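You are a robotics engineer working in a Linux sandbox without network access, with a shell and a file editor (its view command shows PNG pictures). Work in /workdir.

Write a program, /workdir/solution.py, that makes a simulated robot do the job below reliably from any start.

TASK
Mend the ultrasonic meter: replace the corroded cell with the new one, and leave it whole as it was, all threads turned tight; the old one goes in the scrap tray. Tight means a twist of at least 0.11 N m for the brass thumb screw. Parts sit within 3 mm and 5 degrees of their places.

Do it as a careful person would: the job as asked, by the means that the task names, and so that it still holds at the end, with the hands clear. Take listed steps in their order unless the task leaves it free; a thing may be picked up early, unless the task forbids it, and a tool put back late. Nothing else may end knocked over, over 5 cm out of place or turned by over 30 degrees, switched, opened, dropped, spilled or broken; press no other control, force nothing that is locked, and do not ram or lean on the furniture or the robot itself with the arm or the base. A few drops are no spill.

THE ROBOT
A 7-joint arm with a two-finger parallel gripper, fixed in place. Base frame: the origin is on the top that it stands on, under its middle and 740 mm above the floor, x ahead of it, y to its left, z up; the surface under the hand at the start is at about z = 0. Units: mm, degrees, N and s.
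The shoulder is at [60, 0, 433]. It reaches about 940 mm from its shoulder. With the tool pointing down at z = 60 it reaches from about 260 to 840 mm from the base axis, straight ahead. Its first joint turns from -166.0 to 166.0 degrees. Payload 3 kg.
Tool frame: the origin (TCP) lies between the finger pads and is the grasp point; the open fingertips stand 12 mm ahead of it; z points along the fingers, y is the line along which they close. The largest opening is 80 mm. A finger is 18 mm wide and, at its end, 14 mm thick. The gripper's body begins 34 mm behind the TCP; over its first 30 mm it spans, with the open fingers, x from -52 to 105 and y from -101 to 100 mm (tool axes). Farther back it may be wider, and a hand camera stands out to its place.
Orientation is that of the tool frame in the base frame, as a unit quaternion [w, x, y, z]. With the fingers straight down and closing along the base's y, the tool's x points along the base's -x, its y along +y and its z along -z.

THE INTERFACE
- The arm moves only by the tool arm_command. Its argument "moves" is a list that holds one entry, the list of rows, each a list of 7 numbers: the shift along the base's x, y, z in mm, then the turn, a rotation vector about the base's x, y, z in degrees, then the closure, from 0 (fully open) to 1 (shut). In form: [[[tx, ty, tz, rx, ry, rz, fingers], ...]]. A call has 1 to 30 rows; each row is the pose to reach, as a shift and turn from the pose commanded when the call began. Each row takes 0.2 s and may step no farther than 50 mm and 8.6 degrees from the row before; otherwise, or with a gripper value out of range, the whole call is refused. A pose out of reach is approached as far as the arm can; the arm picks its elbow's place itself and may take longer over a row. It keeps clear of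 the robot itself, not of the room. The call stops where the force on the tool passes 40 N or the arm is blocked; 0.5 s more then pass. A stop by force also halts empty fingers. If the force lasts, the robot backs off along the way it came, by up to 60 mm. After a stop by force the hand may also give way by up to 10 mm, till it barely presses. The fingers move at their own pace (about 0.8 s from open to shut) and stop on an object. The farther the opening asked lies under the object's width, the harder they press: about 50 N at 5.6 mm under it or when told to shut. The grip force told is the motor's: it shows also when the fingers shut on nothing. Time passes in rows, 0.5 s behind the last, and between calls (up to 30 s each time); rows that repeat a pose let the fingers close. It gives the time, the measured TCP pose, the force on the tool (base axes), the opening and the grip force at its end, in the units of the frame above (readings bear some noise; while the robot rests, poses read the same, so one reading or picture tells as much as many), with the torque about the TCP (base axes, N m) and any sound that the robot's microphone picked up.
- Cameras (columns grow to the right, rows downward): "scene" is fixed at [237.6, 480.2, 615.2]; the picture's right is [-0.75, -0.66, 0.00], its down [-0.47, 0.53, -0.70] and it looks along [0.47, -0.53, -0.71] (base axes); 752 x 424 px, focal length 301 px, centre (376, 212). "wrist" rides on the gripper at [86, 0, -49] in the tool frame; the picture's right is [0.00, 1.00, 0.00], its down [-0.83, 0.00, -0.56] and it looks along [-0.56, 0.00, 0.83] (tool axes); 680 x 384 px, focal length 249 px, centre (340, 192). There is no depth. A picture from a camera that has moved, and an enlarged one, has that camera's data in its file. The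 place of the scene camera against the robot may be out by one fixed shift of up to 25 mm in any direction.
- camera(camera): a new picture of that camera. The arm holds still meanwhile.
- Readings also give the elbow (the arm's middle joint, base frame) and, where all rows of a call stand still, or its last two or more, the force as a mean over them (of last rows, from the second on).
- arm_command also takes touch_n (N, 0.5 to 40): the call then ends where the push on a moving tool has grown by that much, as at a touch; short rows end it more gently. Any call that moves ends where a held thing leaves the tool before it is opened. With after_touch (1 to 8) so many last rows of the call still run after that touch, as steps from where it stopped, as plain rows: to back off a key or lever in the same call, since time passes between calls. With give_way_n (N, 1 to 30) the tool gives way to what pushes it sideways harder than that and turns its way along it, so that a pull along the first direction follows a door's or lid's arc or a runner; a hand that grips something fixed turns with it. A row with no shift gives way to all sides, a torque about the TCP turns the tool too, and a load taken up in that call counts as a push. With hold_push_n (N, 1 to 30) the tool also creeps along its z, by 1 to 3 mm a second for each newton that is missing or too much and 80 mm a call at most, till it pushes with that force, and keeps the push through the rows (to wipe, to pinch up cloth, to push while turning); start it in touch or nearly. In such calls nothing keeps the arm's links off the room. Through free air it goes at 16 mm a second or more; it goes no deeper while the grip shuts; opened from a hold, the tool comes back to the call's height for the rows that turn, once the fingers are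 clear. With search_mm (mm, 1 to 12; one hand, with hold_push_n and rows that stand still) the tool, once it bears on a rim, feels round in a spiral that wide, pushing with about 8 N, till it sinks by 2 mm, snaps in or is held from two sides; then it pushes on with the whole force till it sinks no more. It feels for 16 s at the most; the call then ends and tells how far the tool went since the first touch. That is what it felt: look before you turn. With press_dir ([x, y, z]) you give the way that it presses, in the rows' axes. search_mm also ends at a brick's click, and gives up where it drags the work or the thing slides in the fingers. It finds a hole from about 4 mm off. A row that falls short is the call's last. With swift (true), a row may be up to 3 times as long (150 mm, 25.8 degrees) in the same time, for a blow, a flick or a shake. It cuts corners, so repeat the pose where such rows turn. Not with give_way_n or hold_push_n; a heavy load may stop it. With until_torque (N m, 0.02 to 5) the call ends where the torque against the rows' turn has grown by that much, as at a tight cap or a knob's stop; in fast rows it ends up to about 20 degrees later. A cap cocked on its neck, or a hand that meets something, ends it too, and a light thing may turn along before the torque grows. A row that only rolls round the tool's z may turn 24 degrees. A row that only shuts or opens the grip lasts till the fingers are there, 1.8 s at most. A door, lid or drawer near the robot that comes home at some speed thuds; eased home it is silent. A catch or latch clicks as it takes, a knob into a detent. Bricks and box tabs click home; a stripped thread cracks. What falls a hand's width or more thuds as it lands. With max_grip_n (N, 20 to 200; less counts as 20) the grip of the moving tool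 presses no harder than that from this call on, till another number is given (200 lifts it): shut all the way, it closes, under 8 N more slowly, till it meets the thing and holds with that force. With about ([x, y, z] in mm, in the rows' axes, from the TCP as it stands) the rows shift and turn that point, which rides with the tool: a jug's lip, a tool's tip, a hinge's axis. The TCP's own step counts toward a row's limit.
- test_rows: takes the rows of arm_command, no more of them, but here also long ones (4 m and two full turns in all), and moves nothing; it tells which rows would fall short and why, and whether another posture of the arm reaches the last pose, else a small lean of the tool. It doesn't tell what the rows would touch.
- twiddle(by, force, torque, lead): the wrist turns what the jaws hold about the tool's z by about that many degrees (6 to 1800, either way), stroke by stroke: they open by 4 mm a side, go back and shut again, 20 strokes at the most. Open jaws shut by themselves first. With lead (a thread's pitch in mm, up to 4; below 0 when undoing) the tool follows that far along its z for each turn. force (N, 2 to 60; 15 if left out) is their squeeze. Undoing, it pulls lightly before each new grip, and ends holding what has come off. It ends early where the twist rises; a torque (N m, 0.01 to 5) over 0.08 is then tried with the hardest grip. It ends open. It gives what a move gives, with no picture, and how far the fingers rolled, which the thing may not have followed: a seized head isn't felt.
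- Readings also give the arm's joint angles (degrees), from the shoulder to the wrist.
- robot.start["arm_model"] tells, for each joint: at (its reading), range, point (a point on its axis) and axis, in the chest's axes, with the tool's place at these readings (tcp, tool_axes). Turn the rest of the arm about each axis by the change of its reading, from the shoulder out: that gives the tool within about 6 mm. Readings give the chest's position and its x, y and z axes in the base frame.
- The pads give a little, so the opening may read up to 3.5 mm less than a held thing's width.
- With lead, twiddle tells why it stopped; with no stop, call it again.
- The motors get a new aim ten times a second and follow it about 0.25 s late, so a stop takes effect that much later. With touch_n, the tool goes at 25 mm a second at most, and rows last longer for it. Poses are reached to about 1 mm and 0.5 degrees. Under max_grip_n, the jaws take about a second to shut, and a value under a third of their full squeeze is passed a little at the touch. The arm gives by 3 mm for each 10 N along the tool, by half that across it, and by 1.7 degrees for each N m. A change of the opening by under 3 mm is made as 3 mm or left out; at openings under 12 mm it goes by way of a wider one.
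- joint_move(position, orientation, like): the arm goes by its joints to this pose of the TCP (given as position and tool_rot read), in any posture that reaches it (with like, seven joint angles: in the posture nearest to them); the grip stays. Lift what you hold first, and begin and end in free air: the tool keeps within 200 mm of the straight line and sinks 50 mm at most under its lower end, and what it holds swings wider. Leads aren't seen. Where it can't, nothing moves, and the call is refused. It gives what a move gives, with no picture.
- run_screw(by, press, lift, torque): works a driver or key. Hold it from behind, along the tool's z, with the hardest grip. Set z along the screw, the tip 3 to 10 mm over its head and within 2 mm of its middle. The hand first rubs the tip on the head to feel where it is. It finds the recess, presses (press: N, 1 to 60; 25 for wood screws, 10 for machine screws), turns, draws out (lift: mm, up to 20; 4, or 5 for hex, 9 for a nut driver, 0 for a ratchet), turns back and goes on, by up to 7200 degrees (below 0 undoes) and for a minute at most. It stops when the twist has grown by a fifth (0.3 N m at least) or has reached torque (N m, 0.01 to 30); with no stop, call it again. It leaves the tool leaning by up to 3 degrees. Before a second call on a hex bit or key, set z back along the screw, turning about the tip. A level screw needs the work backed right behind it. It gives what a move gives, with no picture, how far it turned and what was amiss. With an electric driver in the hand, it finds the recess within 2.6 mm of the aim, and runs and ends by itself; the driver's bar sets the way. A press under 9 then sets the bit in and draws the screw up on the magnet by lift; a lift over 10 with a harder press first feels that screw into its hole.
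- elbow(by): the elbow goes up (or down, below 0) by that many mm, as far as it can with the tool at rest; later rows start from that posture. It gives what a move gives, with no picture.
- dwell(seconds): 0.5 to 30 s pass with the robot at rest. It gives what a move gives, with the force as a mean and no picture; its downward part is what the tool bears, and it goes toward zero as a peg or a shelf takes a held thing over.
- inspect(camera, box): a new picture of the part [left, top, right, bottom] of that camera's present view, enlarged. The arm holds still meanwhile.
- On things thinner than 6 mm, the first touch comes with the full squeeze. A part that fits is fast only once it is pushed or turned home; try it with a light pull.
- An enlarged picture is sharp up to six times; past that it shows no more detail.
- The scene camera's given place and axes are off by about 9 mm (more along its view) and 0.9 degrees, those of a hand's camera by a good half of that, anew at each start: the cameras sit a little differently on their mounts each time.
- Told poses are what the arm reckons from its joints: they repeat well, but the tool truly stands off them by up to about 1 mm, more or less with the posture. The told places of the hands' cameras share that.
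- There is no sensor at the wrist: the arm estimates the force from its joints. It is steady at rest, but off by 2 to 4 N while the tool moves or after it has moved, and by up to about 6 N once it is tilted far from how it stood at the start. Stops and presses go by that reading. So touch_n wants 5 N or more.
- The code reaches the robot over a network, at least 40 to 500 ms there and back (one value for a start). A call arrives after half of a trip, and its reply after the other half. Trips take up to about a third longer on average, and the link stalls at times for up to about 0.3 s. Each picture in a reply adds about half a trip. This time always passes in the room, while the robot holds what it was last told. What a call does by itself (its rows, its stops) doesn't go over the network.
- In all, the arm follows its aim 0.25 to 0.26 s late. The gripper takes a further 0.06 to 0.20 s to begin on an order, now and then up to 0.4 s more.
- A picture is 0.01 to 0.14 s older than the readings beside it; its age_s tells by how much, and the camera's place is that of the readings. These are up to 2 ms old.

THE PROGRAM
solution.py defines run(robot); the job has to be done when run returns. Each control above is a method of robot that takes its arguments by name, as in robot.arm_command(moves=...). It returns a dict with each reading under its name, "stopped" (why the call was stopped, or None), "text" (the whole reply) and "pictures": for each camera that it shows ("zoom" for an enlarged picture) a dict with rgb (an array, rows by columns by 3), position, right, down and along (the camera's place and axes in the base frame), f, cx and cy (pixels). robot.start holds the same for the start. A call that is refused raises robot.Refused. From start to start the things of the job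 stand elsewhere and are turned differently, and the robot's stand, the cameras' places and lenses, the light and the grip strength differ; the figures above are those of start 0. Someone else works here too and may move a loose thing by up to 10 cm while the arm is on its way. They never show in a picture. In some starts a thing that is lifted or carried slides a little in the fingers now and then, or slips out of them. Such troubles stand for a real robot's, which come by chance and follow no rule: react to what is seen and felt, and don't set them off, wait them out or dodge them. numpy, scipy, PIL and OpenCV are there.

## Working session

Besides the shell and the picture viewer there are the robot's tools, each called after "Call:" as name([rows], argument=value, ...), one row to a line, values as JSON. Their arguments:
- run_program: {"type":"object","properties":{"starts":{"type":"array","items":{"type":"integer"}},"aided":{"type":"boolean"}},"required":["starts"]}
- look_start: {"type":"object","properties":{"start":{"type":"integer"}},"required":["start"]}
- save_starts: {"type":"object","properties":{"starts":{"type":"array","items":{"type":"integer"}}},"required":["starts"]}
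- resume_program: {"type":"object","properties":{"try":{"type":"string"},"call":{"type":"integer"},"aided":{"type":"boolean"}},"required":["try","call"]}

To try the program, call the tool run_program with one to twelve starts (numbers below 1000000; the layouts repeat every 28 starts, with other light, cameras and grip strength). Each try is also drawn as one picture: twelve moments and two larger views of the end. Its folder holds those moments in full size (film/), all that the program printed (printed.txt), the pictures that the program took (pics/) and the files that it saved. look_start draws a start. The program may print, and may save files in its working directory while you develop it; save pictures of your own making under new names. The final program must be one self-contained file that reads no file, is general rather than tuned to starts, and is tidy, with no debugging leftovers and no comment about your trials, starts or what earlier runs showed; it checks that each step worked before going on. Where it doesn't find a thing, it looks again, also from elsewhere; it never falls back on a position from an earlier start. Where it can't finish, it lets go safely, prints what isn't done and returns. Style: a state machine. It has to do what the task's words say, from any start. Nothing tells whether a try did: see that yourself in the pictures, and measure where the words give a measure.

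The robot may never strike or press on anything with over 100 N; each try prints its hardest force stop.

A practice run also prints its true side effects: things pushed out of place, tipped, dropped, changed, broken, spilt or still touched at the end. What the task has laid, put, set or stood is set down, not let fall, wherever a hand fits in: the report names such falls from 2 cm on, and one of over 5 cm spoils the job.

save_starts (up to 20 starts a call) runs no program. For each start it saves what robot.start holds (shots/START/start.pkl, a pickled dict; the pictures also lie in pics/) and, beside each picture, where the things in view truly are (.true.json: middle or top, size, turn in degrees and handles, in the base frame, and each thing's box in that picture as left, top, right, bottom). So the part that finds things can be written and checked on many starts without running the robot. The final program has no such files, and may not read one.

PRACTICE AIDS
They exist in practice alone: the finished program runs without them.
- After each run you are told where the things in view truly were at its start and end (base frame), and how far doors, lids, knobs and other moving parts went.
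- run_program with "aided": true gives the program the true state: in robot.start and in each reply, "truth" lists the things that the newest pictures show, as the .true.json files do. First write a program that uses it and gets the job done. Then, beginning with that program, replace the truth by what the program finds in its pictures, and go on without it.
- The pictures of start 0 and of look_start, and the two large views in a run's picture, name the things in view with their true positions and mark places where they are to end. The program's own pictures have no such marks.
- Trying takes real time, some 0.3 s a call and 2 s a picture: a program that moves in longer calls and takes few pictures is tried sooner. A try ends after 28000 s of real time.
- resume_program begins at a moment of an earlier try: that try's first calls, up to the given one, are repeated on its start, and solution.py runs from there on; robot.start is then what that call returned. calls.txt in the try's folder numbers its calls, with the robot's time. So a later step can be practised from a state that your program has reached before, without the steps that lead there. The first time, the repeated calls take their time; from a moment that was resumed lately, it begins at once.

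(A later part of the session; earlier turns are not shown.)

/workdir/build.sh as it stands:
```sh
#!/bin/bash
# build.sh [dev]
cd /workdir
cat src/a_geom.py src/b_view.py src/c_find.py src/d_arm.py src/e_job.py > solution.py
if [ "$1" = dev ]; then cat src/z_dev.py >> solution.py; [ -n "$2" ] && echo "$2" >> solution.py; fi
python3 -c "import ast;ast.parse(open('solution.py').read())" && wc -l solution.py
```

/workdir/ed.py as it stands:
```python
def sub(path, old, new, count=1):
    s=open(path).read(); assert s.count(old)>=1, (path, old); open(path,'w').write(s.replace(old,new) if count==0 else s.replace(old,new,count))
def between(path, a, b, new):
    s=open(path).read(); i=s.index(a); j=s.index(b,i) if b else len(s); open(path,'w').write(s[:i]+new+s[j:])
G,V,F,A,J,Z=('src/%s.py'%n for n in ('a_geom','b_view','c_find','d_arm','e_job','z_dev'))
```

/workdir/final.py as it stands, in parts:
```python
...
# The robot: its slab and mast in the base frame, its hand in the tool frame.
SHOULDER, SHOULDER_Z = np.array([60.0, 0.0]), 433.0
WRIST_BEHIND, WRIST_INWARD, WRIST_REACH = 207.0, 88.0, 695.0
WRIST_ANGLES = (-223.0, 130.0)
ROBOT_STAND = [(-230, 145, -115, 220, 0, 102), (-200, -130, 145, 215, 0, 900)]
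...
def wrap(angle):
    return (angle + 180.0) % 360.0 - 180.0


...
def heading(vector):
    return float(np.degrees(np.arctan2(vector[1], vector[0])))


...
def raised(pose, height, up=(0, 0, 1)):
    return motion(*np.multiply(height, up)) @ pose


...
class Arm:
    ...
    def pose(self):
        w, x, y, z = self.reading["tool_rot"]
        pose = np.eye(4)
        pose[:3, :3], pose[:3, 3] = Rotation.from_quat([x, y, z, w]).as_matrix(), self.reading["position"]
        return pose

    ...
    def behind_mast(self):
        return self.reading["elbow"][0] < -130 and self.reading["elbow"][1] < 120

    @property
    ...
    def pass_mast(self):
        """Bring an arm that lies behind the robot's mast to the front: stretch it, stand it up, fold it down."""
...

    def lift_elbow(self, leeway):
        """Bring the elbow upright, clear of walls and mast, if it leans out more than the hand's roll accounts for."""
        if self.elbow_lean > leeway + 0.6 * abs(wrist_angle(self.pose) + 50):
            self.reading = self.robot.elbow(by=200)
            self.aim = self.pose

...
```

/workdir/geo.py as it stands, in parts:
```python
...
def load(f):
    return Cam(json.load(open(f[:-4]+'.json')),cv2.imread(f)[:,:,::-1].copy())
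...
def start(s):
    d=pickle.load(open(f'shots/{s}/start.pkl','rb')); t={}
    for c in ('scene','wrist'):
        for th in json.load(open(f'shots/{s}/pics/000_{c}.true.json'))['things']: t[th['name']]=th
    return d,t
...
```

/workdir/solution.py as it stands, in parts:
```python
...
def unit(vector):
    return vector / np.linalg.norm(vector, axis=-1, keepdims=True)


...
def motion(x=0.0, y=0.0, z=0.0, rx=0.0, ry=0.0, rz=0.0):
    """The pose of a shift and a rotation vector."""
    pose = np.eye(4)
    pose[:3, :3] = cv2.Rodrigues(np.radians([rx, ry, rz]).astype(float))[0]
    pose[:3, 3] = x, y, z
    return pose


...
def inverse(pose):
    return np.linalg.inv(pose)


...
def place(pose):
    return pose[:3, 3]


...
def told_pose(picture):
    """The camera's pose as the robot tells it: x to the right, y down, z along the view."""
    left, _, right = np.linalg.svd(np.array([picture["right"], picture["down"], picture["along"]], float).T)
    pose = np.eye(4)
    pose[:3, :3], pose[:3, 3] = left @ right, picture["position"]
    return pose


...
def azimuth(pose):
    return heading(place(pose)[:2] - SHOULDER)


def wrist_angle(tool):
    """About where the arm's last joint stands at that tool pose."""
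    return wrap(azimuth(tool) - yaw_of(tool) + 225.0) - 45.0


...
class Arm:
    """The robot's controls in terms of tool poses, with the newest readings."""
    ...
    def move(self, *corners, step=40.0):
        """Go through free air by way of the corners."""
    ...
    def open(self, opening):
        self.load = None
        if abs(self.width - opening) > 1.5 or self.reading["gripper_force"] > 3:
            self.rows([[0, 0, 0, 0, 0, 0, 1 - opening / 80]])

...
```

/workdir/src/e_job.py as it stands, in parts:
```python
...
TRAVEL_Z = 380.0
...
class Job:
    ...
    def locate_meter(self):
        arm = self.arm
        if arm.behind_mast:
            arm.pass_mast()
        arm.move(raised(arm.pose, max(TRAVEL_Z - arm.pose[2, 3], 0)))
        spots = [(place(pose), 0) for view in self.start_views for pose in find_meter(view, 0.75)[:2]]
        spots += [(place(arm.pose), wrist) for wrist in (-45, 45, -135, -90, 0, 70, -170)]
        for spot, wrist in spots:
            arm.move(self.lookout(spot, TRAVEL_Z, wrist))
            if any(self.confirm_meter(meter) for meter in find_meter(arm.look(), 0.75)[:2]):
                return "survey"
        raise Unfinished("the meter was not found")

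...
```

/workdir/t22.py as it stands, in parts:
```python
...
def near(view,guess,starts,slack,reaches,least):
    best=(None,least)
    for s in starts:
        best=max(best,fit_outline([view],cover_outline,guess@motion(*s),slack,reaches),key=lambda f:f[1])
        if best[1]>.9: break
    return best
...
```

View /workdir/runs/080_start4000/film/00_0s.png

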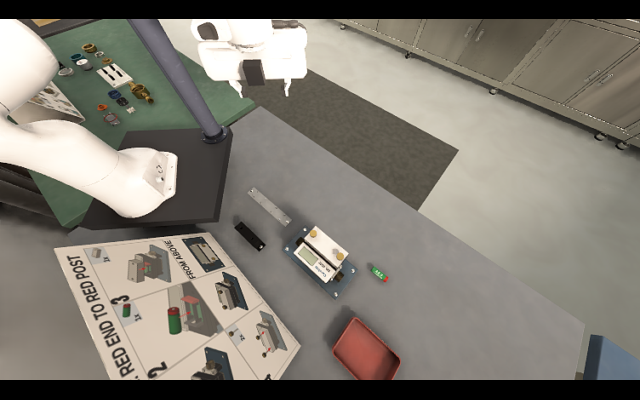

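```bash
cd /workdir && cat > t38.py <<'EOF'
import pickle,glob,json,os,numpy as np
from solution import *
rows={}
for d in glob.glob('shots/*')+glob.glob('runs/*_start*'):
    f=d+'/pics/000_wrist.json'
    if not os.path.exists(f) or not os.path.exists(d+'/pics/000_scene.json'): continue
    n=int(d.split('start')[-1].split('/')[-1])
    p=json.load(open(f)); cam=told_pose(p)
    if 'mount' not in globals():
        s=pickle.load(open('shots/0/start.pkl','rb')); 
        class R: start=s
        mount=Arm(R).mount
    t=cam@inverse(mount)
    if t[2,3]<200: continue
    if n not in rows or d.startswith('shots'): rows[n]=(n,n%28,place(t).round(),round(np.hypot(*(place(t)[:2]-(-166,181)))),round(azimuth(t)),round(wrist_angle(t)),d[:4])
r=list(rows.values()); z=np.array([x[2][2] for x in r]); print(len(r),np.percentile(z,[0,2,10,50,90,100]))
for x in sorted(r,key=lambda x:x[3])[:14]: print(x)
print()
for x in sorted(r,key=lambda x:-x[4])[:10]: print(x)
EOF
python3 t38.py
```

```text
282 [281.  282.  292.1 334.5 382.9 391. ]
(154, 14, array([-51., 378., 328.]), 228, 106, 106, 'shot')
(4000, 24, array([-71., 392., 315.]), 232, 108, 109, 'shot')
(3014, 18, array([-35., 374., 383.]), 233, 104, 104, 'runs')
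(43, 15, array([-72., 403., 309.]), 241, 108, 108, 'shot')
(3010, 14, array([-42., 392., 348.]), 245, 105, 105, 'runs')
(2006, 18, array([-44., 404., 390.]), 254, 104, 104, 'runs')
(146, 6, array([-170.,  443.,  296.]), 262, 117, 118, 'shot')
(136, 24, array([-60., 424., 358.]), 266, 106, 106, 'shot')
(370, 6, array([-20., 410., 300.]), 271, 101, 101, 'shot')
(538, 6, array([-103.,  444.,  361.]), 271, 110, 110, 'runs')
(99, 15, array([-46., 427., 319.]), 273, 104, 104, 'shot')
(4015, 11, array([ 38., 372., 320.]), 280, 93, 93, 'shot')
(71, 15, array([-146.,  462.,  305.]), 282, 114, 114, 'shot')
(258, 6, array([-56., 442., 385.]), 283, 105, 105, 'shot')

(1015, 7, array([-290.,  479.,  360.]), 323, 126, 126, 'runs')
(426, 6, array([-280.,  486.,  311.]), 326, 125, 125, 'shot')
(4010, 6, array([-263.,  494.,  296.]), 328, 123, 123, 'shot')
(34, 6, array([-256.,  498.,  391.]), 330, 122, 122, 'shot')
(2002, 14, array([-218.,  477.,  364.]), 301, 120, 120, 'runs')
(174, 6, array([-195.,  476.,  375.]), 296, 118, 118, 'shot')
(146, 6, array([-170.,  443.,  296.]), 262, 117, 118, 'shot')
(71, 15, array([-146.,  462.,  305.]), 282, 114, 114, 'shot')
(315, 7, array([-138.,  477.,  365.]), 298, 112, 112, 'shot')
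(238, 14, array([-131.,  467.,  375.]), 288, 112, 112, 'shot')
```

```bash
cd /workdir && ./build.sh >/dev/null && cat >> solution.py <<'EOF'

def run(robot):
    arm=Arm(robot); p=place(arm.pose); off=p[:2]-(-166,181); away=unit(off); rise=max(380-p[2],0)
    print(p,arm.reading['elbow'],np.linalg.norm(off).round())
    for name,sh in (('up',(0,0,rise)),('up60',(*(60*away),rise)),('toward',(*(-30*away),0)),('left',(-30,0,0))):
        t=robot.test_rows(moves=[[[float(x*k/3) for x in sh]+[0,0,0,0] for k in (1,2,3)]])['text']; print('  ',name,t[:160].replace('\n',' | '))
    try: arm.move(motion(*(60*away),rise)@arm.pose); print('  ok',arm.reading['position'],arm.reading['elbow'],arm.reading['stopped'])
    except Exception as e: print('  ',e)
EOF
```

```text
(no output)
```

Call:
run_program(starts=[4000,154,43], aided=true)

```text
start 4000: the program ran to its end; ended at 3 s after 5 calls; force stops 0; side effects: none; picture: runs/081_start4000/film.png
truly, at the start (base frame, mm): white battery cover middle [246.0, 518.0, 92.0], turned -135.0 degrees; new cell middle [317.0, 670.0, 9.0], turned 46.0 degrees; brass thumb screw middle [277.0, 549.0, 97.0], turned -135.0 degrees; brass thumb screw middle [215.0, 486.0, 97.0], turned -135.0 degrees; scrap tray top [495.0, 594.0, 4.0], turned 45.0 degrees
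truly, at the end (base frame, mm): white battery cover middle [246.0, 518.0, 92.0], turned -135.0 degrees; new cell middle [317.0, 670.0, 9.0], turned 46.0 degrees; brass thumb screw middle [277.0, 549.0, 97.0], turned -135.0 degrees; brass thumb screw middle [215.0, 486.0, 97.0], turned -135.0 degrees; scrap tray top [495.0, 594.0, 4.0], turned 45.0 degrees
[-69.8 392.9 315.5] [5.0, -4.9, 755.2] 233.0
   up every row is in reach
   up60 every row is in reach
   toward every row is in reach
   left every row is in reach
  ok [-44.8, 447.4, 379.8] [12.1, 8.9, 755.7] None

start 154: the program ran to its end; ended at 2 s after 5 calls; force stops 0; side effects: none; picture: runs/081_start154/film.png
truly, at the start (base frame, mm): white battery cover middle [158.0, 490.0, 92.0], turned -90.0 degrees; new cell middle [64.0, 401.0, 9.0], turned 21.0 degrees; brass thumb screw middle [158.0, 534.0, 97.0], turned -90.0 degrees; brass thumb screw middle [158.0, 446.0, 97.0], turned -90.0 degrees; scrap tray top [280.0, 720.0, 4.0], turned 90.0 degrees
truly, at the end (base frame, mm): white battery cover middle [158.0, 490.0, 92.0], turned -90.0 degrees; new cell middle [64.0, 401.0, 9.0], turned 21.0 degrees; brass thumb screw middle [158.0, 534.0, 97.0], turned -90.0 degrees; brass thumb screw middle [158.0, 446.0, 97.0], turned -90.0 degrees; scrap tray top [280.0, 720.0, 4.0], turned 90.0 degrees
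[-50.5 378.9 327.4] [-1.0, -32.9, 752.1] 229.0
   up every row is in reach
   up60 every row is in reach
   toward every row is in reach
   left every row is in reach
  ok [-19.9, 430.7, 380.3] [6.9, -11.1, 755.2] None

start 43: the program ran to its end; ended at 2 s after 5 calls; force stops 0; side effects: none; picture: runs/081_start43/film.png
truly, at the start (base frame, mm): white battery cover middle [211.0, 482.0, 92.0], turned -135.0 degrees; new cell middle [44.0, 313.0, 13.0], turned 43.0 degrees; brass thumb screw middle [242.0, 513.0, 97.0], turned -135.0 degrees; brass thumb screw middle [180.0, 451.0, 97.0], turned -135.0 degrees; scrap tray top [460.0, 559.0, 4.0], turned 45.0 degrees
truly, at the end (base frame, mm): white battery cover middle [211.0, 482.0, 92.0], turned -135.0 degrees; new cell middle [44.0, 313.0, 13.0], turned 43.0 degrees; brass thumb screw middle [242.0, 513.0, 97.0], turned -135.0 degrees; brass thumb screw middle [180.0, 451.0, 97.0], turned -135.0 degrees; scrap tray top [460.0, 559.0, 4.0], turned 45.0 degrees
[-70.9 404.  308.9] [3.0, 11.1, 754.1] 242.0
   up every row is in reach
   up60 every row is in reach
   toward every row is in reach
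   left every row is in reach
  ok [-46.8, 459.7, 380.1] [10.1, 20.9, 755.0] None
```

```bash
cd /workdir && cat > e_5.py <<'EOF'
from ed import *
sub(G,"SHOULDER, SHOULDER_Z = np.array([60.0, 0.0]), 433.0\n","SHOULDER, SHOULDER_Z = np.array([60.0, 0.0]), 433.0\nMAST = np.array([-166.0, 181.0])\n")
sub(A,"    def lift_elbow(self, leeway):",'''    def rise(self, z):
        """Go up to at least that height, on a slant away from the robot's mast if that is near."""
        offset = place(self.pose)[:2] - MAST
        away = np.clip(310 - np.linalg.norm(offset), 0, 60) * unit(offset)
        self.move(motion(*away, max(z - self.pose[2, 3], 0)) @ self.pose)

    def lift_elbow(self, leeway):''')
sub(J,"""            arm.pass_mast()
        arm.move(raised(arm.pose, max(TRAVEL_Z - arm.pose[2, 3], 0)))
""","""            arm.pass_mast()
        arm.rise(TRAVEL_Z)
""")
EOF
python3 e_5.py; ./build.sh
python3 -c "
L=[6,14,15,18,24,7,6,14,15,24]
s=[5012+28*k+l for k in range(8) for l in set(L)]
s=sorted(set(s))+[5012+28*k+l for k in range(8,16) for l in (6,14,15,24)]
print(5012%28); [print(s[i:i+20]) for i in range(0,80,20)]"
```

```text
1738 solution.py
0
[5018, 5019, 5026, 5027, 5030, 5036, 5046, 5047, 5054, 5055, 5058, 5064, 5074, 5075, 5082, 5083, 5086, 5092, 5102, 5103]
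[5110, 5111, 5114, 5120, 5130, 5131, 5138, 5139, 5142, 5148, 5158, 5159, 5166, 5167, 5170, 5176, 5186, 5187, 5194, 5195]
[5198, 5204, 5214, 5215, 5222, 5223, 5226, 5232, 5242, 5250, 5251, 5260, 5270, 5278, 5279, 5288, 5298, 5306, 5307, 5316]
[5326, 5334, 5335, 5344, 5354, 5362, 5363, 5372, 5382, 5390, 5391, 5400, 5410, 5418, 5419, 5428, 5438, 5446, 5447, 5456]
```

Call:
save_starts(starts=[5018,5019,5026,5027,5030,5036,5046,5047,5054,5055,5058,5064,5074,5075,5082,5083,5086,5092,5102,5103])

```text
shots/5018: start.pkl, pics/000_scene.true.json, pics/000_wrist.true.json
shots/5019: start.pkl, pics/000_scene.true.json, pics/000_wrist.true.json
shots/5026: start.pkl, pics/000_scene.true.json, pics/000_wrist.true.json
shots/5027: start.pkl, pics/000_scene.true.json, pics/000_wrist.true.json
shots/5030: start.pkl, pics/000_scene.true.json, pics/000_wrist.true.json
shots/5036: start.pkl, pics/000_scene.true.json, pics/000_wrist.true.json
shots/5046: start.pkl, pics/000_scene.true.json, pics/000_wrist.true.json
shots/5047: start.pkl, pics/000_scene.true.json, pics/000_wrist.true.json
shots/5054: start.pkl, pics/000_scene.true.json, pics/000_wrist.true.json
shots/5055: start.pkl, pics/000_scene.true.json, pics/000_wrist.true.json
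shots/5058: start.pkl, pics/000_scene.true.json, pics/000_wrist.true.json
shots/5064: start.pkl, pics/000_scene.true.json, pics/000_wrist.true.json
shots/5074: start.pkl, pics/000_scene.true.json, pics/000_wrist.true.json
shots/5075: start.pkl, pics/000_scene.true.json, pics/000_wrist.true.json
shots/5082: start.pkl, pics/000_scene.true.json, pics/000_wrist.true.json
shots/5083: start.pkl, pics/000_scene.true.json, pics/000_wrist.true.json
shots/5086: start.pkl, pics/000_scene.true.json, pics/000_wrist.true.json
shots/5092: start.pkl, pics/000_scene.true.json, pics/000_wrist.true.json
shots/5102: start.pkl, pics/000_scene.true.json, pics/000_wrist.true.json
shots/5103: start.pkl, pics/000_scene.true.json, pics/000_wrist.true.json
```

Call:
save_starts(starts=[5110,5111,5114,5120,5130,5131,5138,5139,5142,5148,5158,5159,5166,5167,5170,5176,5186,5187,5194,5195])

```text
shots/5110: start.pkl, pics/000_scene.true.json, pics/000_wrist.true.json
shots/5111: start.pkl, pics/000_scene.true.json, pics/000_wrist.true.json
shots/5114: start.pkl, pics/000_scene.true.json, pics/000_wrist.true.json
shots/5120: start.pkl, pics/000_scene.true.json, pics/000_wrist.true.json
shots/5130: start.pkl, pics/000_scene.true.json, pics/000_wrist.true.json
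shots/5131: start.pkl, pics/000_scene.true.json, pics/000_wrist.true.json
shots/5138: start.pkl, pics/000_scene.true.json, pics/000_wrist.true.json
shots/5139: start.pkl, pics/000_scene.true.json, pics/000_wrist.true.json
shots/5142: start.pkl, pics/000_scene.true.json, pics/000_wrist.true.json
shots/5148: start.pkl, pics/000_scene.true.json, pics/000_wrist.true.json
shots/5158: start.pkl, pics/000_scene.true.json, pics/000_wrist.true.json
shots/5159: start.pkl, pics/000_scene.true.json, pics/000_wrist.true.json
shots/5166: start.pkl, pics/000_scene.true.json, pics/000_wrist.true.json
shots/5167: start.pkl, pics/000_scene.true.json, pics/000_wrist.true.json
shots/5170: start.pkl, pics/000_scene.true.json, pics/000_wrist.true.json
shots/5176: start.pkl, pics/000_scene.true.json, pics/000_wrist.true.json
shots/5186: start.pkl, pics/000_scene.true.json, pics/000_wrist.true.json
shots/5187: start.pkl, pics/000_scene.true.json, pics/000_wrist.true.json
shots/5194: start.pkl, pics/000_scene.true.json, pics/000_wrist.true.json
shots/5195: start.pkl, pics/000_scene.true.json, pics/000_wrist.true.json
```

Call:
save_starts(starts=[5198,5204,5214,5215,5222,5223,5226,5232,5242,5250,5251,5260,5270,5278,5279,5288,5298,5306,5307,5316])

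```text
shots/5198: start.pkl, pics/000_scene.true.json, pics/000_wrist.true.json
shots/5204: start.pkl, pics/000_scene.true.json, pics/000_wrist.true.json
shots/5214: start.pkl, pics/000_scene.true.json, pics/000_wrist.true.json
shots/5215: start.pkl, pics/000_scene.true.json, pics/000_wrist.true.json
shots/5222: start.pkl, pics/000_scene.true.json, pics/000_wrist.true.json
shots/5223: start.pkl, pics/000_scene.true.json, pics/000_wrist.true.json
shots/5226: start.pkl, pics/000_scene.true.json, pics/000_wrist.true.json
shots/5232: start.pkl, pics/000_scene.true.json, pics/000_wrist.true.json
shots/5242: start.pkl, pics/000_scene.true.json, pics/000_wrist.true.json
shots/5250: start.pkl, pics/000_scene.true.json, pics/000_wrist.true.json
shots/5251: start.pkl, pics/000_scene.true.json, pics/000_wrist.true.json
shots/5260: start.pkl, pics/000_scene.true.json, pics/000_wrist.true.json
shots/5270: start.pkl, pics/000_scene.true.json, pics/000_wrist.true.json
shots/5278: start.pkl, pics/000_scene.true.json, pics/000_wrist.true.json
shots/5279: start.pkl, pics/000_scene.true.json, pics/000_wrist.true.json
shots/5288: start.pkl, pics/000_scene.true.json, pics/000_wrist.true.json
shots/5298: start.pkl, pics/000_scene.true.json, pics/000_wrist.true.json
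shots/5306: start.pkl, pics/000_scene.true.json, pics/000_wrist.true.json
shots/5307: start.pkl, pics/000_scene.true.json, pics/000_wrist.true.json
shots/5316: start.pkl, pics/000_scene.true.json, pics/000_wrist.true.json
```

```bash
cd /workdir && python3 - <<'EOF'
import pickle,glob,numpy as np
r=[]
for d in glob.glob('shots/*'):
    s=pickle.load(open(d+'/start.pkl','rb')); p=np.array(s['position']); e=s['elbow']; n=int(d[6:])
    r.append((n,n%28,p.round().tolist(),round(np.hypot(p[0]+166,p[1]-181)),round(np.degrees(np.arctan2(p[1],p[0]-60))),np.round(e).tolist(),np.round(s['joint angles']).astype(int).tolist()))
for x in sorted(r,key=lambda x:x[3])[:9]: print(x)
print()
for x in sorted(r,key=lambda x:-x[4])[:14]: print(x)
print()
for x in sorted(r,key=lambda x:x[5][1] if x[5][0]<20 and x[4]>60 else 999)[:5]: print(x)
EOF
python3 t36.py 30 | cut -c1-200 | grep "sat\|med LOW"
```

```text
(5159, 7, [-83.0, 326.0, 292.0], 167, 114, [-149.0, -116.0, 655.0], [48, -50, 72, 158, 58, 60, 72])
(5306, 14, [-151.0, 367.0, 357.0], 186, 120, [287.0, 176.0, 588.0], [22, 65, 107, 142, -61, 80, -195])
(5083, 15, [-137.0, 408.0, 351.0], 229, 116, [47.0, 24.0, 759.0], [114, -10, 1, 143, 0, 47, 116])
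(154, 14, [-50.0, 379.0, 327.0], 229, 106, [-1.0, -33.0, 752.0], [72, -21, 36, 154, 17, 45, 93])
(4000, 24, [-70.0, 393.0, 316.0], 233, 108, [5.0, -5.0, 755.0], [72, -16, 38, 151, 14, 42, 98])
(5222, 14, [-69.0, 395.0, 314.0], 235, 108, [2.0, -2.0, 754.0], [69, -15, 40, 151, 15, 42, 97])
(43, 15, [-71.0, 404.0, 309.0], 242, 108, [3.0, 11.0, 754.0], [66, -13, 44, 150, 14, 41, 98])
(5131, 7, [-70.0, 405.0, 338.0], 243, 108, [2.0, -9.0, 754.0], [70, -17, 39, 148, 14, 46, 97])
(5027, 15, [-93.0, 423.0, 295.0], 253, 110, [27.0, 52.0, 754.0], [79, -5, 31, 146, 4, 38, 107])

(426, 6, [-279.0, 486.0, 311.0], 325, 125, [-200.0, 29.0, 629.0], [12, -48, 103, 113, 53, 66, 92])
(4010, 6, [-262.0, 495.0, 296.0], 329, 123, [-202.0, 39.0, 624.0], [9, -49, 104, 114, 54, 64, 89])
(34, 6, [-255.0, 498.0, 391.0], 329, 122, [-191.0, 25.0, 640.0], [13, -49, 92, 109, 51, 76, 90])
(5306, 14, [-151.0, 367.0, 357.0], 186, 120, [287.0, 176.0, 588.0], [22, 65, 107, 142, -61, 80, -195])
(174, 6, [-195.0, 477.0, 375.0], 297, 118, [14.0, 84.0, 745.0], [124, 2, -6, 124, 0, 53, 118])
(146, 6, [-170.0, 444.0, 296.0], 263, 117, [12.0, 89.0, 743.0], [123, 4, -6, 136, 0, 40, 117])
(5083, 15, [-137.0, 408.0, 351.0], 229, 116, [47.0, 24.0, 759.0], [114, -10, 1, 143, 0, 47, 116])
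(71, 15, [-146.0, 463.0, 305.0], 283, 114, [15.0, 91.0, 743.0], [125, 4, -11, 135, 1, 42, 113])
(5159, 7, [-83.0, 326.0, 292.0], 167, 114, [-149.0, -116.0, 655.0], [48, -50, 72, 158, 58, 60, 72])
(5186, 6, [-136.0, 436.0, 296.0], 257, 114, [26.0, 76.0, 749.0], [112, 0, 2, 140, 0, 39, 114])
(5111, 15, [-151.0, 501.0, 352.0], 320, 113, [14.0, 97.0, 741.0], [125, 5, -12, 125, 1, 50, 112])
(315, 7, [-136.0, 478.0, 365.0], 299, 112, [30.0, 73.0, 750.0], [101, -1, 12, 130, 0, 51, 112])
(238, 14, [-130.0, 467.0, 375.0], 288, 112, [6.0, 46.0, 752.0], [52, -7, 59, 132, 8, 52, 106])
(5030, 18, [-103.0, 457.0, 370.0], 283, 110, [10.0, 33.0, 754.0], [63, -9, 46, 135, 8, 51, 103])

(5159, 7, [-83.0, 326.0, 292.0], 167, 114, [-149.0, -116.0, 655.0], [48, -50, 72, 158, 58, 60, 72])
(5074, 6, [-25.0, 398.0, 370.0], 259, 102, [-28.0, -44.0, 744.0], [60, -26, 42, 149, 21, 53, 86])
(4015, 11, [40.0, 372.0, 320.0], 281, 93, [2.0, -35.0, 753.0], [66, -23, 28, 158, 16, 43, 82])
(154, 14, [-50.0, 379.0, 327.0], 229, 106, [-1.0, -33.0, 752.0], [72, -21, 36, 154, 17, 45, 93])
(14, 14, [15.0, 415.0, 361.0], 296, 96, [-3.0, -19.0, 753.0], [62, -20, 34, 148, 15, 50, 85])
s sat LOW  | med 0.01 | HIGH 3023:0.21 2011:0.12 1026:0.11 4007:0.09 4001:0.08 5138*:0.08 2004:0.07 4010:0.07 190:0.07
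s med LOW 342:70.00 207:72.00 46*:72.00 2001:72.67 5111*:72.67 5204*:78.00 | med 121.33 | HIGH 3023:185.33 31:172.00 5279*:164.00 1027:162.67 3006:161.00 4007:160.67 1007:160.00 203:158.67 507:158.33
w sat LOW  | med 0.00 | HIGH 535:0.15 553:0.13 5027*:0.13 23:0.12 126*:0.12 43*:0.11 50*:0.11 90*:0.10 106*:0.10
w med LOW 222:79.67 4004:80.33 3:83.33 152*:84.67 2014:86.67 58:87.00 | med 127.67 | HIGH 532:194.67 1001:184.33 2012:183.67 90*:176.33 535:174.33 37:174.33 3023:173.00 5232*:172.00 50*:171.67
```

```bash
cd /workdir && ./build.sh dev "_VERBOSE=True; Job.undo_screw=lambda self: (self.reach_screw(1,0,70), self.leave_screw(1,'tight'), self.reach_screw(1,0,-165), self.leave_screw(1,'tight'), 'withdraw')[-1]"
```

```text
1849 solution.py
```

Call:
run_program(starts=[5159,5306,5083,146,5186], aided=true)

```text
start 5159: the program ran to its end; ended at 109 s after 48 calls; force stops 0; side effects: none; picture: runs/085_start5159/film.png
truly, at the start (base frame, mm): white battery cover middle [105.0, 588.0, 92.0], turned -135.0 degrees; new cell middle [111.0, 457.0, 9.0], turned -146.0 degrees; brass thumb screw middle [136.0, 620.0, 97.0], turned -135.0 degrees; brass thumb screw middle [74.0, 557.0, 97.0], turned -135.0 degrees; scrap tray top [354.0, 665.0, 4.0], turned 45.0 degrees; leaflet middle [231.0, 378.0, 133.0], turned -131.0 degrees
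truly, at the end (base frame, mm): white battery cover middle [105.0, 588.0, 92.0], turned -135.0 degrees; new cell middle [111.0, 457.0, 9.0], turned -146.0 degrees; brass thumb screw middle [136.0, 620.0, 97.0], turned -135.0 degrees; brass thumb screw middle [74.0, 557.0, 97.0], turned -135.0 degrees; leaflet middle [231.0, 378.0, 133.0], turned -131.0 degrees; scrap tray middle [354.0, 665.0, 15.0], turned -135.0 degrees
L S [elbow -96>-38] [elbow -29>-30] u W | lean -118..25 mast 214

start 5306: the program ran to its end; ended at 69 s after 37 calls; force stops 0; side effects: none; picture: runs/085_start5306/film.png
truly, at the start (base frame, mm): white battery cover middle [158.0, 490.0, 92.0], turned -90.0 degrees; new cell middle [64.0, 401.0, 9.0], turned 21.0 degrees; brass thumb screw middle [158.0, 534.0, 97.0], turned -90.0 degrees; brass thumb screw middle [158.0, 446.0, 97.0], turned -90.0 degrees; scrap tray top [280.0, 720.0, 4.0], turned 90.0 degrees
truly, at the end (base frame, mm): white battery cover middle [158.0, 490.0, 92.0], turned -90.0 degrees; new cell middle [64.0, 401.0, 9.0], turned 21.0 degrees; brass thumb screw middle [158.0, 534.0, 97.0], turned -90.0 degrees; brass thumb screw middle [158.0, 446.0, 97.0], turned -90.0 degrees; scrap tray top [280.0, 720.0, 4.0], turned 90.0 degrees; scrap tray middle [280.0, 720.0, 15.0], turned -90.0 degrees; leaflet middle [493.0, 520.0, 133.0], turned -96.0 degrees
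L !Stuck(the arm fell short) unwind_arm L S [elbow 37>37] [elbow 77>56] u W | lean -39..78 mast 190

start 5083: the program ran to its end; ended at 62 s after 32 calls; force stops 0; side effects: none; picture: runs/085_start5083/film.png
truly, at the start (base frame, mm): white battery cover middle [211.0, 482.0, 92.0], turned -135.0 degrees; new cell middle [44.0, 313.0, 13.0], turned 43.0 degrees; brass thumb screw middle [242.0, 513.0, 97.0], turned -135.0 degrees; brass thumb screw middle [180.0, 451.0, 97.0], turned -135.0 degrees; scrap tray top [460.0, 559.0, 4.0], turned 45.0 degrees
truly, at the end (base frame, mm): white battery cover middle [211.0, 482.0, 92.0], turned -135.0 degrees; new cell middle [44.0, 313.0, 13.0], turned 43.0 degrees; brass thumb screw middle [242.0, 513.0, 97.0], turned -135.0 degrees; brass thumb screw middle [180.0, 451.0, 97.0], turned -135.0 degrees; scrap tray top [460.0, 559.0, 4.0], turned 45.0 degrees; scrap tray middle [460.0, 559.0, 15.0], turned -135.0 degrees; leaflet middle [411.0, 208.0, 133.0], turned -136.0 degrees
L S [elbow 57>57] [elbow 113>56] u W | lean -45..-4 mast 274

start 146: the program ran to its end; ended at 67 s after 32 calls; force stops 0; side effects: none; picture: runs/085_start146/film.png
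truly, at the start (base frame, mm): white battery cover middle [105.0, 588.0, 92.0], turned -135.0 degrees; new cell middle [4.0, 472.0, 13.0], turned 16.0 degrees; brass thumb screw middle [136.0, 619.0, 97.0], turned -135.0 degrees; brass thumb screw middle [74.0, 557.0, 97.0], turned -135.0 degrees; scrap tray top [354.0, 664.0, 4.0], turned 45.0 degrees
truly, at the end (base frame, mm): white battery cover middle [105.0, 588.0, 92.0], turned -135.0 degrees; new cell middle [4.0, 472.0, 13.0], turned 16.0 degrees; brass thumb screw middle [136.0, 619.0, 97.0], turned -135.0 degrees; brass thumb screw middle [74.0, 557.0, 97.0], turned -135.0 degrees; scrap tray top [354.0, 664.0, 4.0], turned 45.0 degrees; scrap tray middle [354.0, 664.0, 15.0], turned -135.0 degrees; leaflet middle [409.0, 417.0, 133.0], turned -131.0 degrees
L S [elbow 52>52] [elbow 95>25] u W | lean -93..-25 mast 265

start 5186: the program ran to its end; ended at 60 s after 32 calls; force stops 0; side effects: none; picture: runs/085_start5186/film.png
truly, at the start (base frame, mm): white battery cover middle [105.0, 588.0, 92.0], turned -135.0 degrees; new cell middle [4.0, 472.0, 13.0], turned 16.0 degrees; brass thumb screw middle [137.0, 619.0, 97.0], turned -135.0 degrees; brass thumb screw middle [74.0, 557.0, 97.0], turned -135.0 degrees; scrap tray top [354.0, 664.0, 4.0], turned 45.0 degrees
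truly, at the end (base frame, mm): white battery cover middle [105.0, 588.0, 92.0], turned -135.0 degrees; new cell middle [4.0, 472.0, 13.0], turned 16.0 degrees; brass thumb screw middle [137.0, 619.0, 97.0], turned -135.0 degrees; brass thumb screw middle [74.0, 557.0, 97.0], turned -135.0 degrees; scrap tray top [354.0, 664.0, 4.0], turned 45.0 degrees; scrap tray middle [354.0, 664.0, 15.0], turned -135.0 degrees; leaflet middle [409.0, 417.0, 133.0], turned -131.0 degrees
L S [elbow 34>34] [elbow 72>51] u W | lean -65..-7 mast 246
```

```bash
cd /workdir && head -14 runs/085_start5306/log.txt | cut -c1-200; head -30 runs/085_start5159/log.txt | cut -c1-130; python3 - <<'EOF'
import cv2,glob,numpy as np
rows=[]
for d in ('5159','5306'):
    fs=sorted(glob.glob('runs/085_start%s/film/*.png'%d))[:4]
    ims=[cv2.resize(cv2.imread(f),(400,250),interpolation=cv2.INTER_AREA) for f in fs]
    for im,f in zip(ims,fs): cv2.putText(im,d+' '+f.split('/')[-1],(4,26),0,.5,(0,255,255),2)
    rows.append(np.hstack(ims))
cv2.imwrite('pics/x.png',np.vstack(rows))
EOF
```

```text
   0.0 == locate_meter (call 0)
     #1 arm_command t1.2 p[-146.3, 426.6, 380.0] F[-0.3, -1.7, -0.8] w80.0 g0.1 J7 -201  
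     #2 arm_command t2.6 p[-102.3, 434.2, 380.3] F[-0.4, -1.3, 0.6] w80.0 g0.0 J7 -209  
       !! Stuck ('the arm fell short',) at ['locate_meter:1255', 'move:950', 'follow:942', 'rows:932']
   2.6 == unwind_arm (call 2)
     #3 arm_command t3.7 p[-102.3, 434.3, 380.2] F[-0.6, -1.5, 0.5] w80.0 g0.1 J7 -209  
     #4 arm_command t4.7 p[-102.4, 434.3, 380.2] F[0.4, -0.9, 1.5] w80.0 g0.0 J7 -209  
     #5 joint_move t11.2 p[-102.0, 434.4, 380.2] F[1.7, -1.1, -0.7] w80.0 g0.1 J7 19  
  11.2 == locate_meter (call 5)
     #6 arm_command t12.4 p[-90.2, 481.5, 379.8] F[1.0, -0.5, -0.8] w80.0 g0.0 J7 17  
     #7 arm_command t14.5 p[147.5, 480.4, 379.8] F[0.2, -2.0, 0.7] w80.0 g0.1 J7 1  
     #9 arm_command t17.4 p[158.8, 486.4, 380.4] F[0.5, -2.3, 0.2] w80.0 g0.0 J7 66  
  17.4 == survey (call 10)
     #11 arm_command t18.9 p[157.1, 488.0, 340.4] F[2.5, -1.8, 0.6] w80.0 g0.0 J7 65  
   0.0 == locate_meter (call 0)
     #1 joint_move t2.2 p[-356.1, 400.8, 504.9] F[0.2, -0.7, -1.0] w79.9 g0.0 J7 73  
     #2 joint_move t4.3 p[-575.7, 260.9, 744.7] F[-0.9, 1.2, -2.7] w79.9 g0.1 J7 74  
     #3 joint_move t7.3 p[-657.0, -37.2, 916.0] F[0.1, 2.0, -1.9] w79.9 g0.1 J7 73  
     #4 joint_move t9.5 p[-566.8, -375.9, 953.4] F[1.1, 4.3, -2.5] w79.9 g0.1 J7 73  
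     #5 joint_move t11.0 p[-479.8, -279.4, 1093.5] F[1.0, 3.0, -4.4] w79.9 g0.1 J7 72  
     #6 joint_move t12.6 p[-375.8, -162.1, 1201.0] F[1.3, 4.9, -2.8] w79.9 g0.1 J7 73  
     #7 joint_move t14.9 p[-259.3, -33.4, 1271.9] F[1.5, 4.5, -1.6] w79.9 g0.0 J7 72  
     #8 joint_move t17.3 p[-133.5, 106.2, 1303.5] F[0.2, 4.5, -3.1] w79.9 g0.0 J7 73  
     #9 joint_move t19.7 p[-97.0, 168.3, 1301.3] F[0.5, 3.4, -1.9] w79.9 g0.0 J7 54  
     #10 joint_move t21.7 p[-39.7, 214.5, 1300.6] F[-0.6, 3.6, -1.6] w79.9 g0.0 J7 36  
     #11 joint_move t24.1 p[28.8, 237.4, 1301.2] F[-0.4, 2.1, -0.6] w79.9 g0.0 J7 18  
     #12 joint_move t26.8 p[101.7, 234.1, 1303.6] F[-1.4, 2.8, -0.2] w79.9 g0.1 J7 -0  
     #13 joint_move t29.4 p[143.0, 473.6, 1164.5] F[-0.3, -0.5, -0.5] w79.9 g0.0 J7 -0  
     #14 joint_move t32.1 p[169.4, 620.9, 926.0] F[-0.3, -0.1, -0.1] w79.9 g0.1 J7 0  
     #15 joint_move t34.7 p[172.5, 639.5, 645.1] F[0.4, -0.3, 1.2] w79.9 g0.0 J7 0  
     #16 joint_move t37.3 p[152.8, 524.2, 389.0] F[0.4, -0.2, -0.1] w79.9 g0.0 J7 -0  
     #17 arm_command t38.7 p[152.7, 524.4, 389.1] F[0.4, -0.3, -0.1] w79.9 g0.0 J7 -0  
     #18 arm_command t40.6 p[95.6, 582.5, 380.2] F[1.2, -0.9, -0.3] w79.9 g0.0 J7 9  
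     #20 arm_command t44.4 p[106.1, 581.3, 380.4] F[0.3, -0.5, -1.6] w79.9 g0.1 J7 72  
  44.4 == survey (call 21)
     #22 arm_command t46.8 p[98.9, 585.0, 339.6] F[0.0, -1.3, -1.0] w79.9 g0.1 J7 74  
     #24 arm_command t51.8 p[99.4, 585.6, 340.6] F[0.4, -0.8, -1.3] w79.9 g0.0 J7 -38  
     #25 elbow t53.6 p[99.3, 585.5, 340.4] F[1.2, -0.7, -1.1] w79.9 g0.1 J7 -48  
     #27 arm_command t58.7 p[99.4, 585.5, 339.9] F[0.6, -0.4, -1.4] w79.9 g0.0 J7 -159  
  58.7 find_leaflet (164.8 446.2 0.0 y-131.5 p0.0 r0.0)   TRUE leaflet [231.0, 378.0, 133.0] y-131.0 t0
     #29 arm_command t64.6 p[78.3, 500.2, 184.9] F[0.4, -0.7, 0.2] w79.9 g0.0 J7 -148  
     #31 arm_command t68.4 p[156.3, 578.4, 175.3] F[0.1, -0.8, -0.9] w79.9 g0.0 J7 -97  
     #33 arm_command t71.7 p[78.3, 500.7, 175.0] F[1.3, -1.1, -1.1] w79.9 g0.0 J7 -41  
     #34 elbow t73.0 p[78.3, 500.7, 174.9] F[1.2, -1.1, -1.1] w79.9 g0.2 J7 -42  
```

View /workdir/pics/x.png

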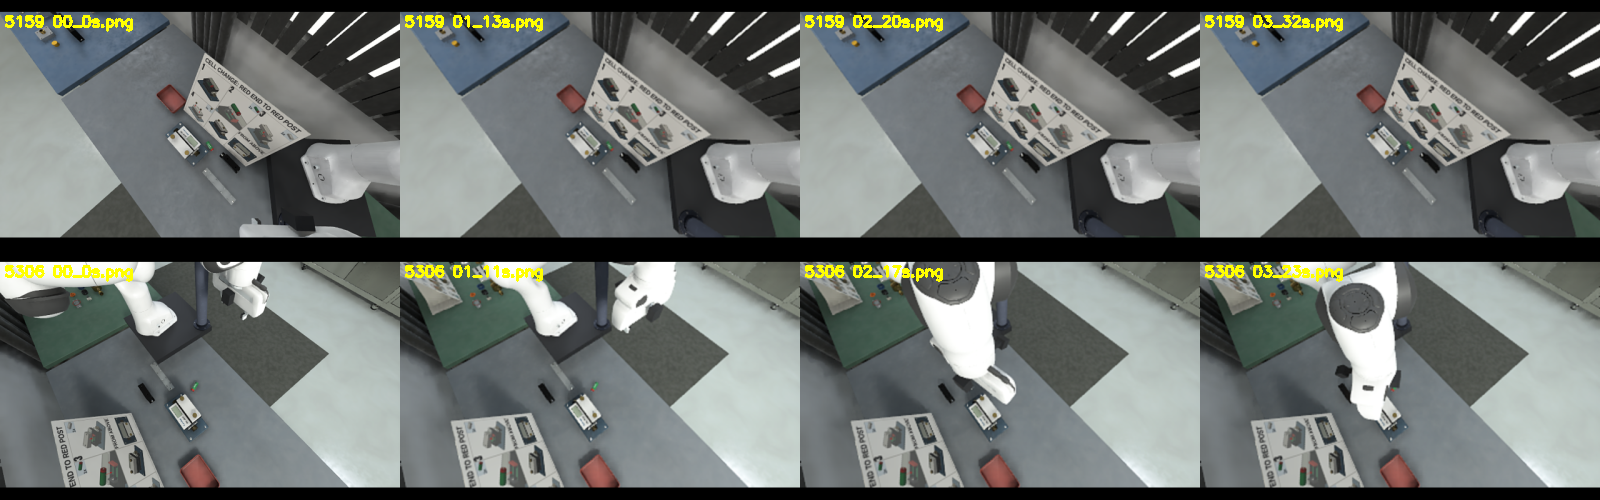

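Call:
save_starts(starts=[5326,5327,5334,5335,5354,5355,5362,5363,5382,5383,5390,5391,5410,5411,5418,5419,5438,5439,5446,5447])

```text
shots/5326: start.pkl, pics/000_scene.true.json, pics/000_wrist.true.json
shots/5327: start.pkl, pics/000_scene.true.json, pics/000_wrist.true.json
shots/5334: start.pkl, pics/000_scene.true.json, pics/000_wrist.true.json
shots/5335: start.pkl, pics/000_scene.true.json, pics/000_wrist.true.json
shots/5354: start.pkl, pics/000_scene.true.json, pics/000_wrist.true.json
shots/5355: start.pkl, pics/000_scene.true.json, pics/000_wrist.true.json
shots/5362: start.pkl, pics/000_scene.true.json, pics/000_wrist.true.json
shots/5363: start.pkl, pics/000_scene.true.json, pics/000_wrist.true.json
shots/5382: start.pkl, pics/000_scene.true.json, pics/000_wrist.true.json
shots/5383: start.pkl, pics/000_scene.true.json, pics/000_wrist.true.json
shots/5390: start.pkl, pics/000_scene.true.json, pics/000_wrist.true.json
shots/5391: start.pkl, pics/000_scene.true.json, pics/000_wrist.true.json
shots/5410: start.pkl, pics/000_scene.true.json, pics/000_wrist.true.json
shots/5411: start.pkl, pics/000_scene.true.json, pics/000_wrist.true.json
shots/5418: start.pkl, pics/000_scene.true.json, pics/000_wrist.true.json
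shots/5419: start.pkl, pics/000_scene.true.json, pics/000_wrist.true.json
shots/5438: start.pkl, pics/000_scene.true.json, pics/000_wrist.true.json
shots/5439: start.pkl, pics/000_scene.true.json, pics/000_wrist.true.json
shots/5446: start.pkl, pics/000_scene.true.json, pics/000_wrist.true.json
shots/5447: start.pkl, pics/000_scene.true.json, pics/000_wrist.true.json
```

Call:
save_starts(starts=[5466,5467,5474,5475,5494,5495,5502,5503,5522,5523,5530,5531,5550,5551,5558,5559,5578,5579,5586,5587])

```text
shots/5466: start.pkl, pics/000_scene.true.json, pics/000_wrist.true.json
shots/5467: start.pkl, pics/000_scene.true.json, pics/000_wrist.true.json
shots/5474: start.pkl, pics/000_scene.true.json, pics/000_wrist.true.json
shots/5475: start.pkl, pics/000_scene.true.json, pics/000_wrist.true.json
shots/5494: start.pkl, pics/000_scene.true.json, pics/000_wrist.true.json
shots/5495: start.pkl, pics/000_scene.true.json, pics/000_wrist.true.json
shots/5502: start.pkl, pics/000_scene.true.json, pics/000_wrist.true.json
shots/5503: start.pkl, pics/000_scene.true.json, pics/000_wrist.true.json
shots/5522: start.pkl, pics/000_scene.true.json, pics/000_wrist.true.json
shots/5523: start.pkl, pics/000_scene.true.json, pics/000_wrist.true.json
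shots/5530: start.pkl, pics/000_scene.true.json, pics/000_wrist.true.json
shots/5531: start.pkl, pics/000_scene.true.json, pics/000_wrist.true.json
shots/5550: start.pkl, pics/000_scene.true.json, pics/000_wrist.true.json
shots/5551: start.pkl, pics/000_scene.true.json, pics/000_wrist.true.json
shots/5558: start.pkl, pics/000_scene.true.json, pics/000_wrist.true.json
shots/5559: start.pkl, pics/000_scene.true.json, pics/000_wrist.true.json
shots/5578: start.pkl, pics/000_scene.true.json, pics/000_wrist.true.json
shots/5579: start.pkl, pics/000_scene.true.json, pics/000_wrist.true.json
shots/5586: start.pkl, pics/000_scene.true.json, pics/000_wrist.true.json
shots/5587: start.pkl, pics/000_scene.true.json, pics/000_wrist.true.json
```

Call:
save_starts(starts=[5606,5607,5614,5615,5634,5635,5642,5643,5662,5663,5670,5671,5690,5691,5698,5699,5718,5719,5726,5727])

```text
shots/5606: start.pkl, pics/000_scene.true.json, pics/000_wrist.true.json
shots/5607: start.pkl, pics/000_scene.true.json, pics/000_wrist.true.json
shots/5614: start.pkl, pics/000_scene.true.json, pics/000_wrist.true.json
shots/5615: start.pkl, pics/000_scene.true.json, pics/000_wrist.true.json
shots/5634: start.pkl, pics/000_scene.true.json, pics/000_wrist.true.json
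shots/5635: start.pkl, pics/000_scene.true.json, pics/000_wrist.true.json
shots/5642: start.pkl, pics/000_scene.true.json, pics/000_wrist.true.json
shots/5643: start.pkl, pics/000_scene.true.json, pics/000_wrist.true.json
shots/5662: start.pkl, pics/000_scene.true.json, pics/000_wrist.true.json
shots/5663: start.pkl, pics/000_scene.true.json, pics/000_wrist.true.json
shots/5670: start.pkl, pics/000_scene.true.json, pics/000_wrist.true.json
shots/5671: start.pkl, pics/000_scene.true.json, pics/000_wrist.true.json
shots/5690: start.pkl, pics/000_scene.true.json, pics/000_wrist.true.json
shots/5691: start.pkl, pics/000_scene.true.json, pics/000_wrist.true.json
shots/5698: start.pkl, pics/000_scene.true.json, pics/000_wrist.true.json
shots/5699: start.pkl, pics/000_scene.true.json, pics/000_wrist.true.json
shots/5718: start.pkl, pics/000_scene.true.json, pics/000_wrist.true.json
shots/5719: start.pkl, pics/000_scene.true.json, pics/000_wrist.true.json
shots/5726: start.pkl, pics/000_scene.true.json, pics/000_wrist.true.json
shots/5727: start.pkl, pics/000_scene.true.json, pics/000_wrist.true.json
```

Call:
save_starts(starts=[5746,5747,5754,5755,5774,5775,5782,5783,5802,5803,5810,5811,5830,5831,5838,5839,5858,5859,5866,5867])

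```text
shots/5746: start.pkl, pics/000_scene.true.json, pics/000_wrist.true.json
shots/5747: start.pkl, pics/000_scene.true.json, pics/000_wrist.true.json
shots/5754: start.pkl, pics/000_scene.true.json, pics/000_wrist.true.json
shots/5755: start.pkl, pics/000_scene.true.json, pics/000_wrist.true.json
shots/5774: start.pkl, pics/000_scene.true.json, pics/000_wrist.true.json
shots/5775: start.pkl, pics/000_scene.true.json, pics/000_wrist.true.json
shots/5782: start.pkl, pics/000_scene.true.json, pics/000_wrist.true.json
shots/5783: start.pkl, pics/000_scene.true.json, pics/000_wrist.true.json
shots/5802: start.pkl, pics/000_scene.true.json, pics/000_wrist.true.json
shots/5803: start.pkl, pics/000_scene.true.json, pics/000_wrist.true.json
shots/5810: start.pkl, pics/000_scene.true.json, pics/000_wrist.true.json
shots/5811: start.pkl, pics/000_scene.true.json, pics/000_wrist.true.json
shots/5830: start.pkl, pics/000_scene.true.json, pics/000_wrist.true.json
shots/5831: start.pkl, pics/000_scene.true.json, pics/000_wrist.true.json
shots/5838: start.pkl, pics/000_scene.true.json, pics/000_wrist.true.json
shots/5839: start.pkl, pics/000_scene.true.json, pics/000_wrist.true.json
shots/5858: start.pkl, pics/000_scene.true.json, pics/000_wrist.true.json
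shots/5859: start.pkl, pics/000_scene.true.json, pics/000_wrist.true.json
shots/5866: start.pkl, pics/000_scene.true.json, pics/000_wrist.true.json
shots/5867: start.pkl, pics/000_scene.true.json, pics/000_wrist.true.json
```

```bash
cd /workdir && cat > t39.py <<'EOF'
import pickle,glob,numpy as np
from solution import *
r=[]
for d in glob.glob('shots/*'):
    s=pickle.load(open(d+'/start.pkl','rb')); p=np.array(s['position']); e=np.array(s['elbow']); n=int(d[6:])
    class R: start=s
    a=Arm(R); u,v=p[:2]-e[:2],MAST-e[:2]
    if a.elbow_lean>110 or abs(wrist_angle(a.pose)-s['joint angles'][6])>40 or np.linalg.norm(p[:2]-MAST)<215:
        print(n,n%28,p.round().tolist(),'mast',round(np.linalg.norm(p[:2]-MAST)),'elbow',e.round().tolist(),'lean',round(a.elbow_lean),'J',np.round(s['joint angles']).astype(int).tolist(),'wa',round(wrist_angle(a.pose)),'behind',a.behind_mast,'side',round((u[0]*v[1]-u[1]*v[0])/np.linalg.norm(u)))
print(len(glob.glob('shots/*')))
EOF
python3 t39.py
```

```text
4010 6 [-262.0, 495.0, 296.0] mast 329 elbow [-202.0, 39.0, 624.0] lean 198 J [9, -49, 104, 114, 54, 64, 89] wa 123 behind True side -54
5579 7 [-248.0, 503.0, 346.0] mast 332 elbow [-211.0, 29.0, 613.0] lean 216 J [12, -54, 94, 111, 57, 74, 86] wa 122 behind True side -57
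5159 7 [-83.0, 326.0, 292.0] mast 167 elbow [-149.0, -116.0, 655.0] lean 238 J [48, -50, 72, 158, 58, 60, 72] wa 114 behind True side 61
5607 7 [-191.0, 326.0, 330.0] mast 147 elbow [266.0, 195.0, 595.0] lean 282 J [27, 63, 105, 146, -63, 76, -187] wa 128 behind False side 133
5551 7 [-264.0, 494.0, 314.0] mast 328 elbow [-191.0, 38.0, 639.0] lean 189 J [10, -46, 103, 113, 51, 65, 91] wa 123 behind True side -48
5306 14 [-151.0, 367.0, 357.0] mast 186 elbow [287.0, 176.0, 588.0] lean 285 J [22, 65, 107, 142, -61, 80, -195] wa 120 behind False side 176
426 6 [-279.0, 486.0, 311.0] mast 325 elbow [-200.0, 29.0, 629.0] lean 197 J [12, -48, 103, 113, 53, 66, 92] wa 125 behind True side -59
5363 15 [-82.0, 326.0, 322.0] mast 168 elbow [-141.0, -129.0, 656.0] lean 236 J [51, -52, 66, 157, 53, 63, 74] wa 113 behind True side 65
5411 7 [-167.0, 387.0, 291.0] mast 206 elbow [255.0, 194.0, 609.0] lean 266 J [28, 57, 95, 141, -65, 68, -195] wa 120 behind False side 187
34 6 [-255.0, 498.0, 391.0] mast 329 elbow [-191.0, 25.0, 640.0] lean 199 J [13, -49, 92, 109, 51, 76, 90] wa 122 behind True side -45
288
```

```bash
cd /workdir && cat > e_6.py <<'EOF'
from ed import *
sub(A,'''        return self.reading["elbow"][0] < -130 and self.reading["elbow"][1] < 120
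''','''        """Whether the forearm reaches round the far side of the robot's mast."""
        elbow = self.reading["elbow"][:2]
        return elbow[0] < -100 and wrap(heading(place(self.pose)[:2] - elbow) - heading(MAST - elbow)) > 0
''')
sub(A,"        away = np.clip(310 - np.linalg.norm(offset), 0, 60) * unit(offset)\n","        away = max(310 - np.linalg.norm(offset), 0) * unit(offset)\n")
sub(J,"        arm.rise(TRAVEL_Z)\n","        arm.rise(TRAVEL_Z)\n        if arm.elbow_lean > 170:\n            return \"unwind_arm\"\n")
EOF
python3 e_6.py; ./build.sh; python3 t39.py | awk '{print $1,$(NF-3),$(NF-2),$(NF-1),$NF}' | tr '\n' ';'; ./build.sh dev "_VERBOSE=True; Job.undo_screw=lambda self: (self.reach_screw(1,0,70), self.leave_screw(1,'tight'), self.reach_screw(1,0,-165), self.leave_screw(1,'tight'), 'withdraw')[-1]"
```

```text
1742 solution.py
4010 behind True side -54;5579 behind True side -57;5159 behind False side 61;5607 behind False side 133;5551 behind True side -48;5306 behind False side 176;426 behind True side -59;5363 behind False side 65;5411 behind False side 187;34 behind True side -45;1853 solution.pyawk: cmd. line:1: (FILENAME=- FNR=11) fatal: attempt to access field -2
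```

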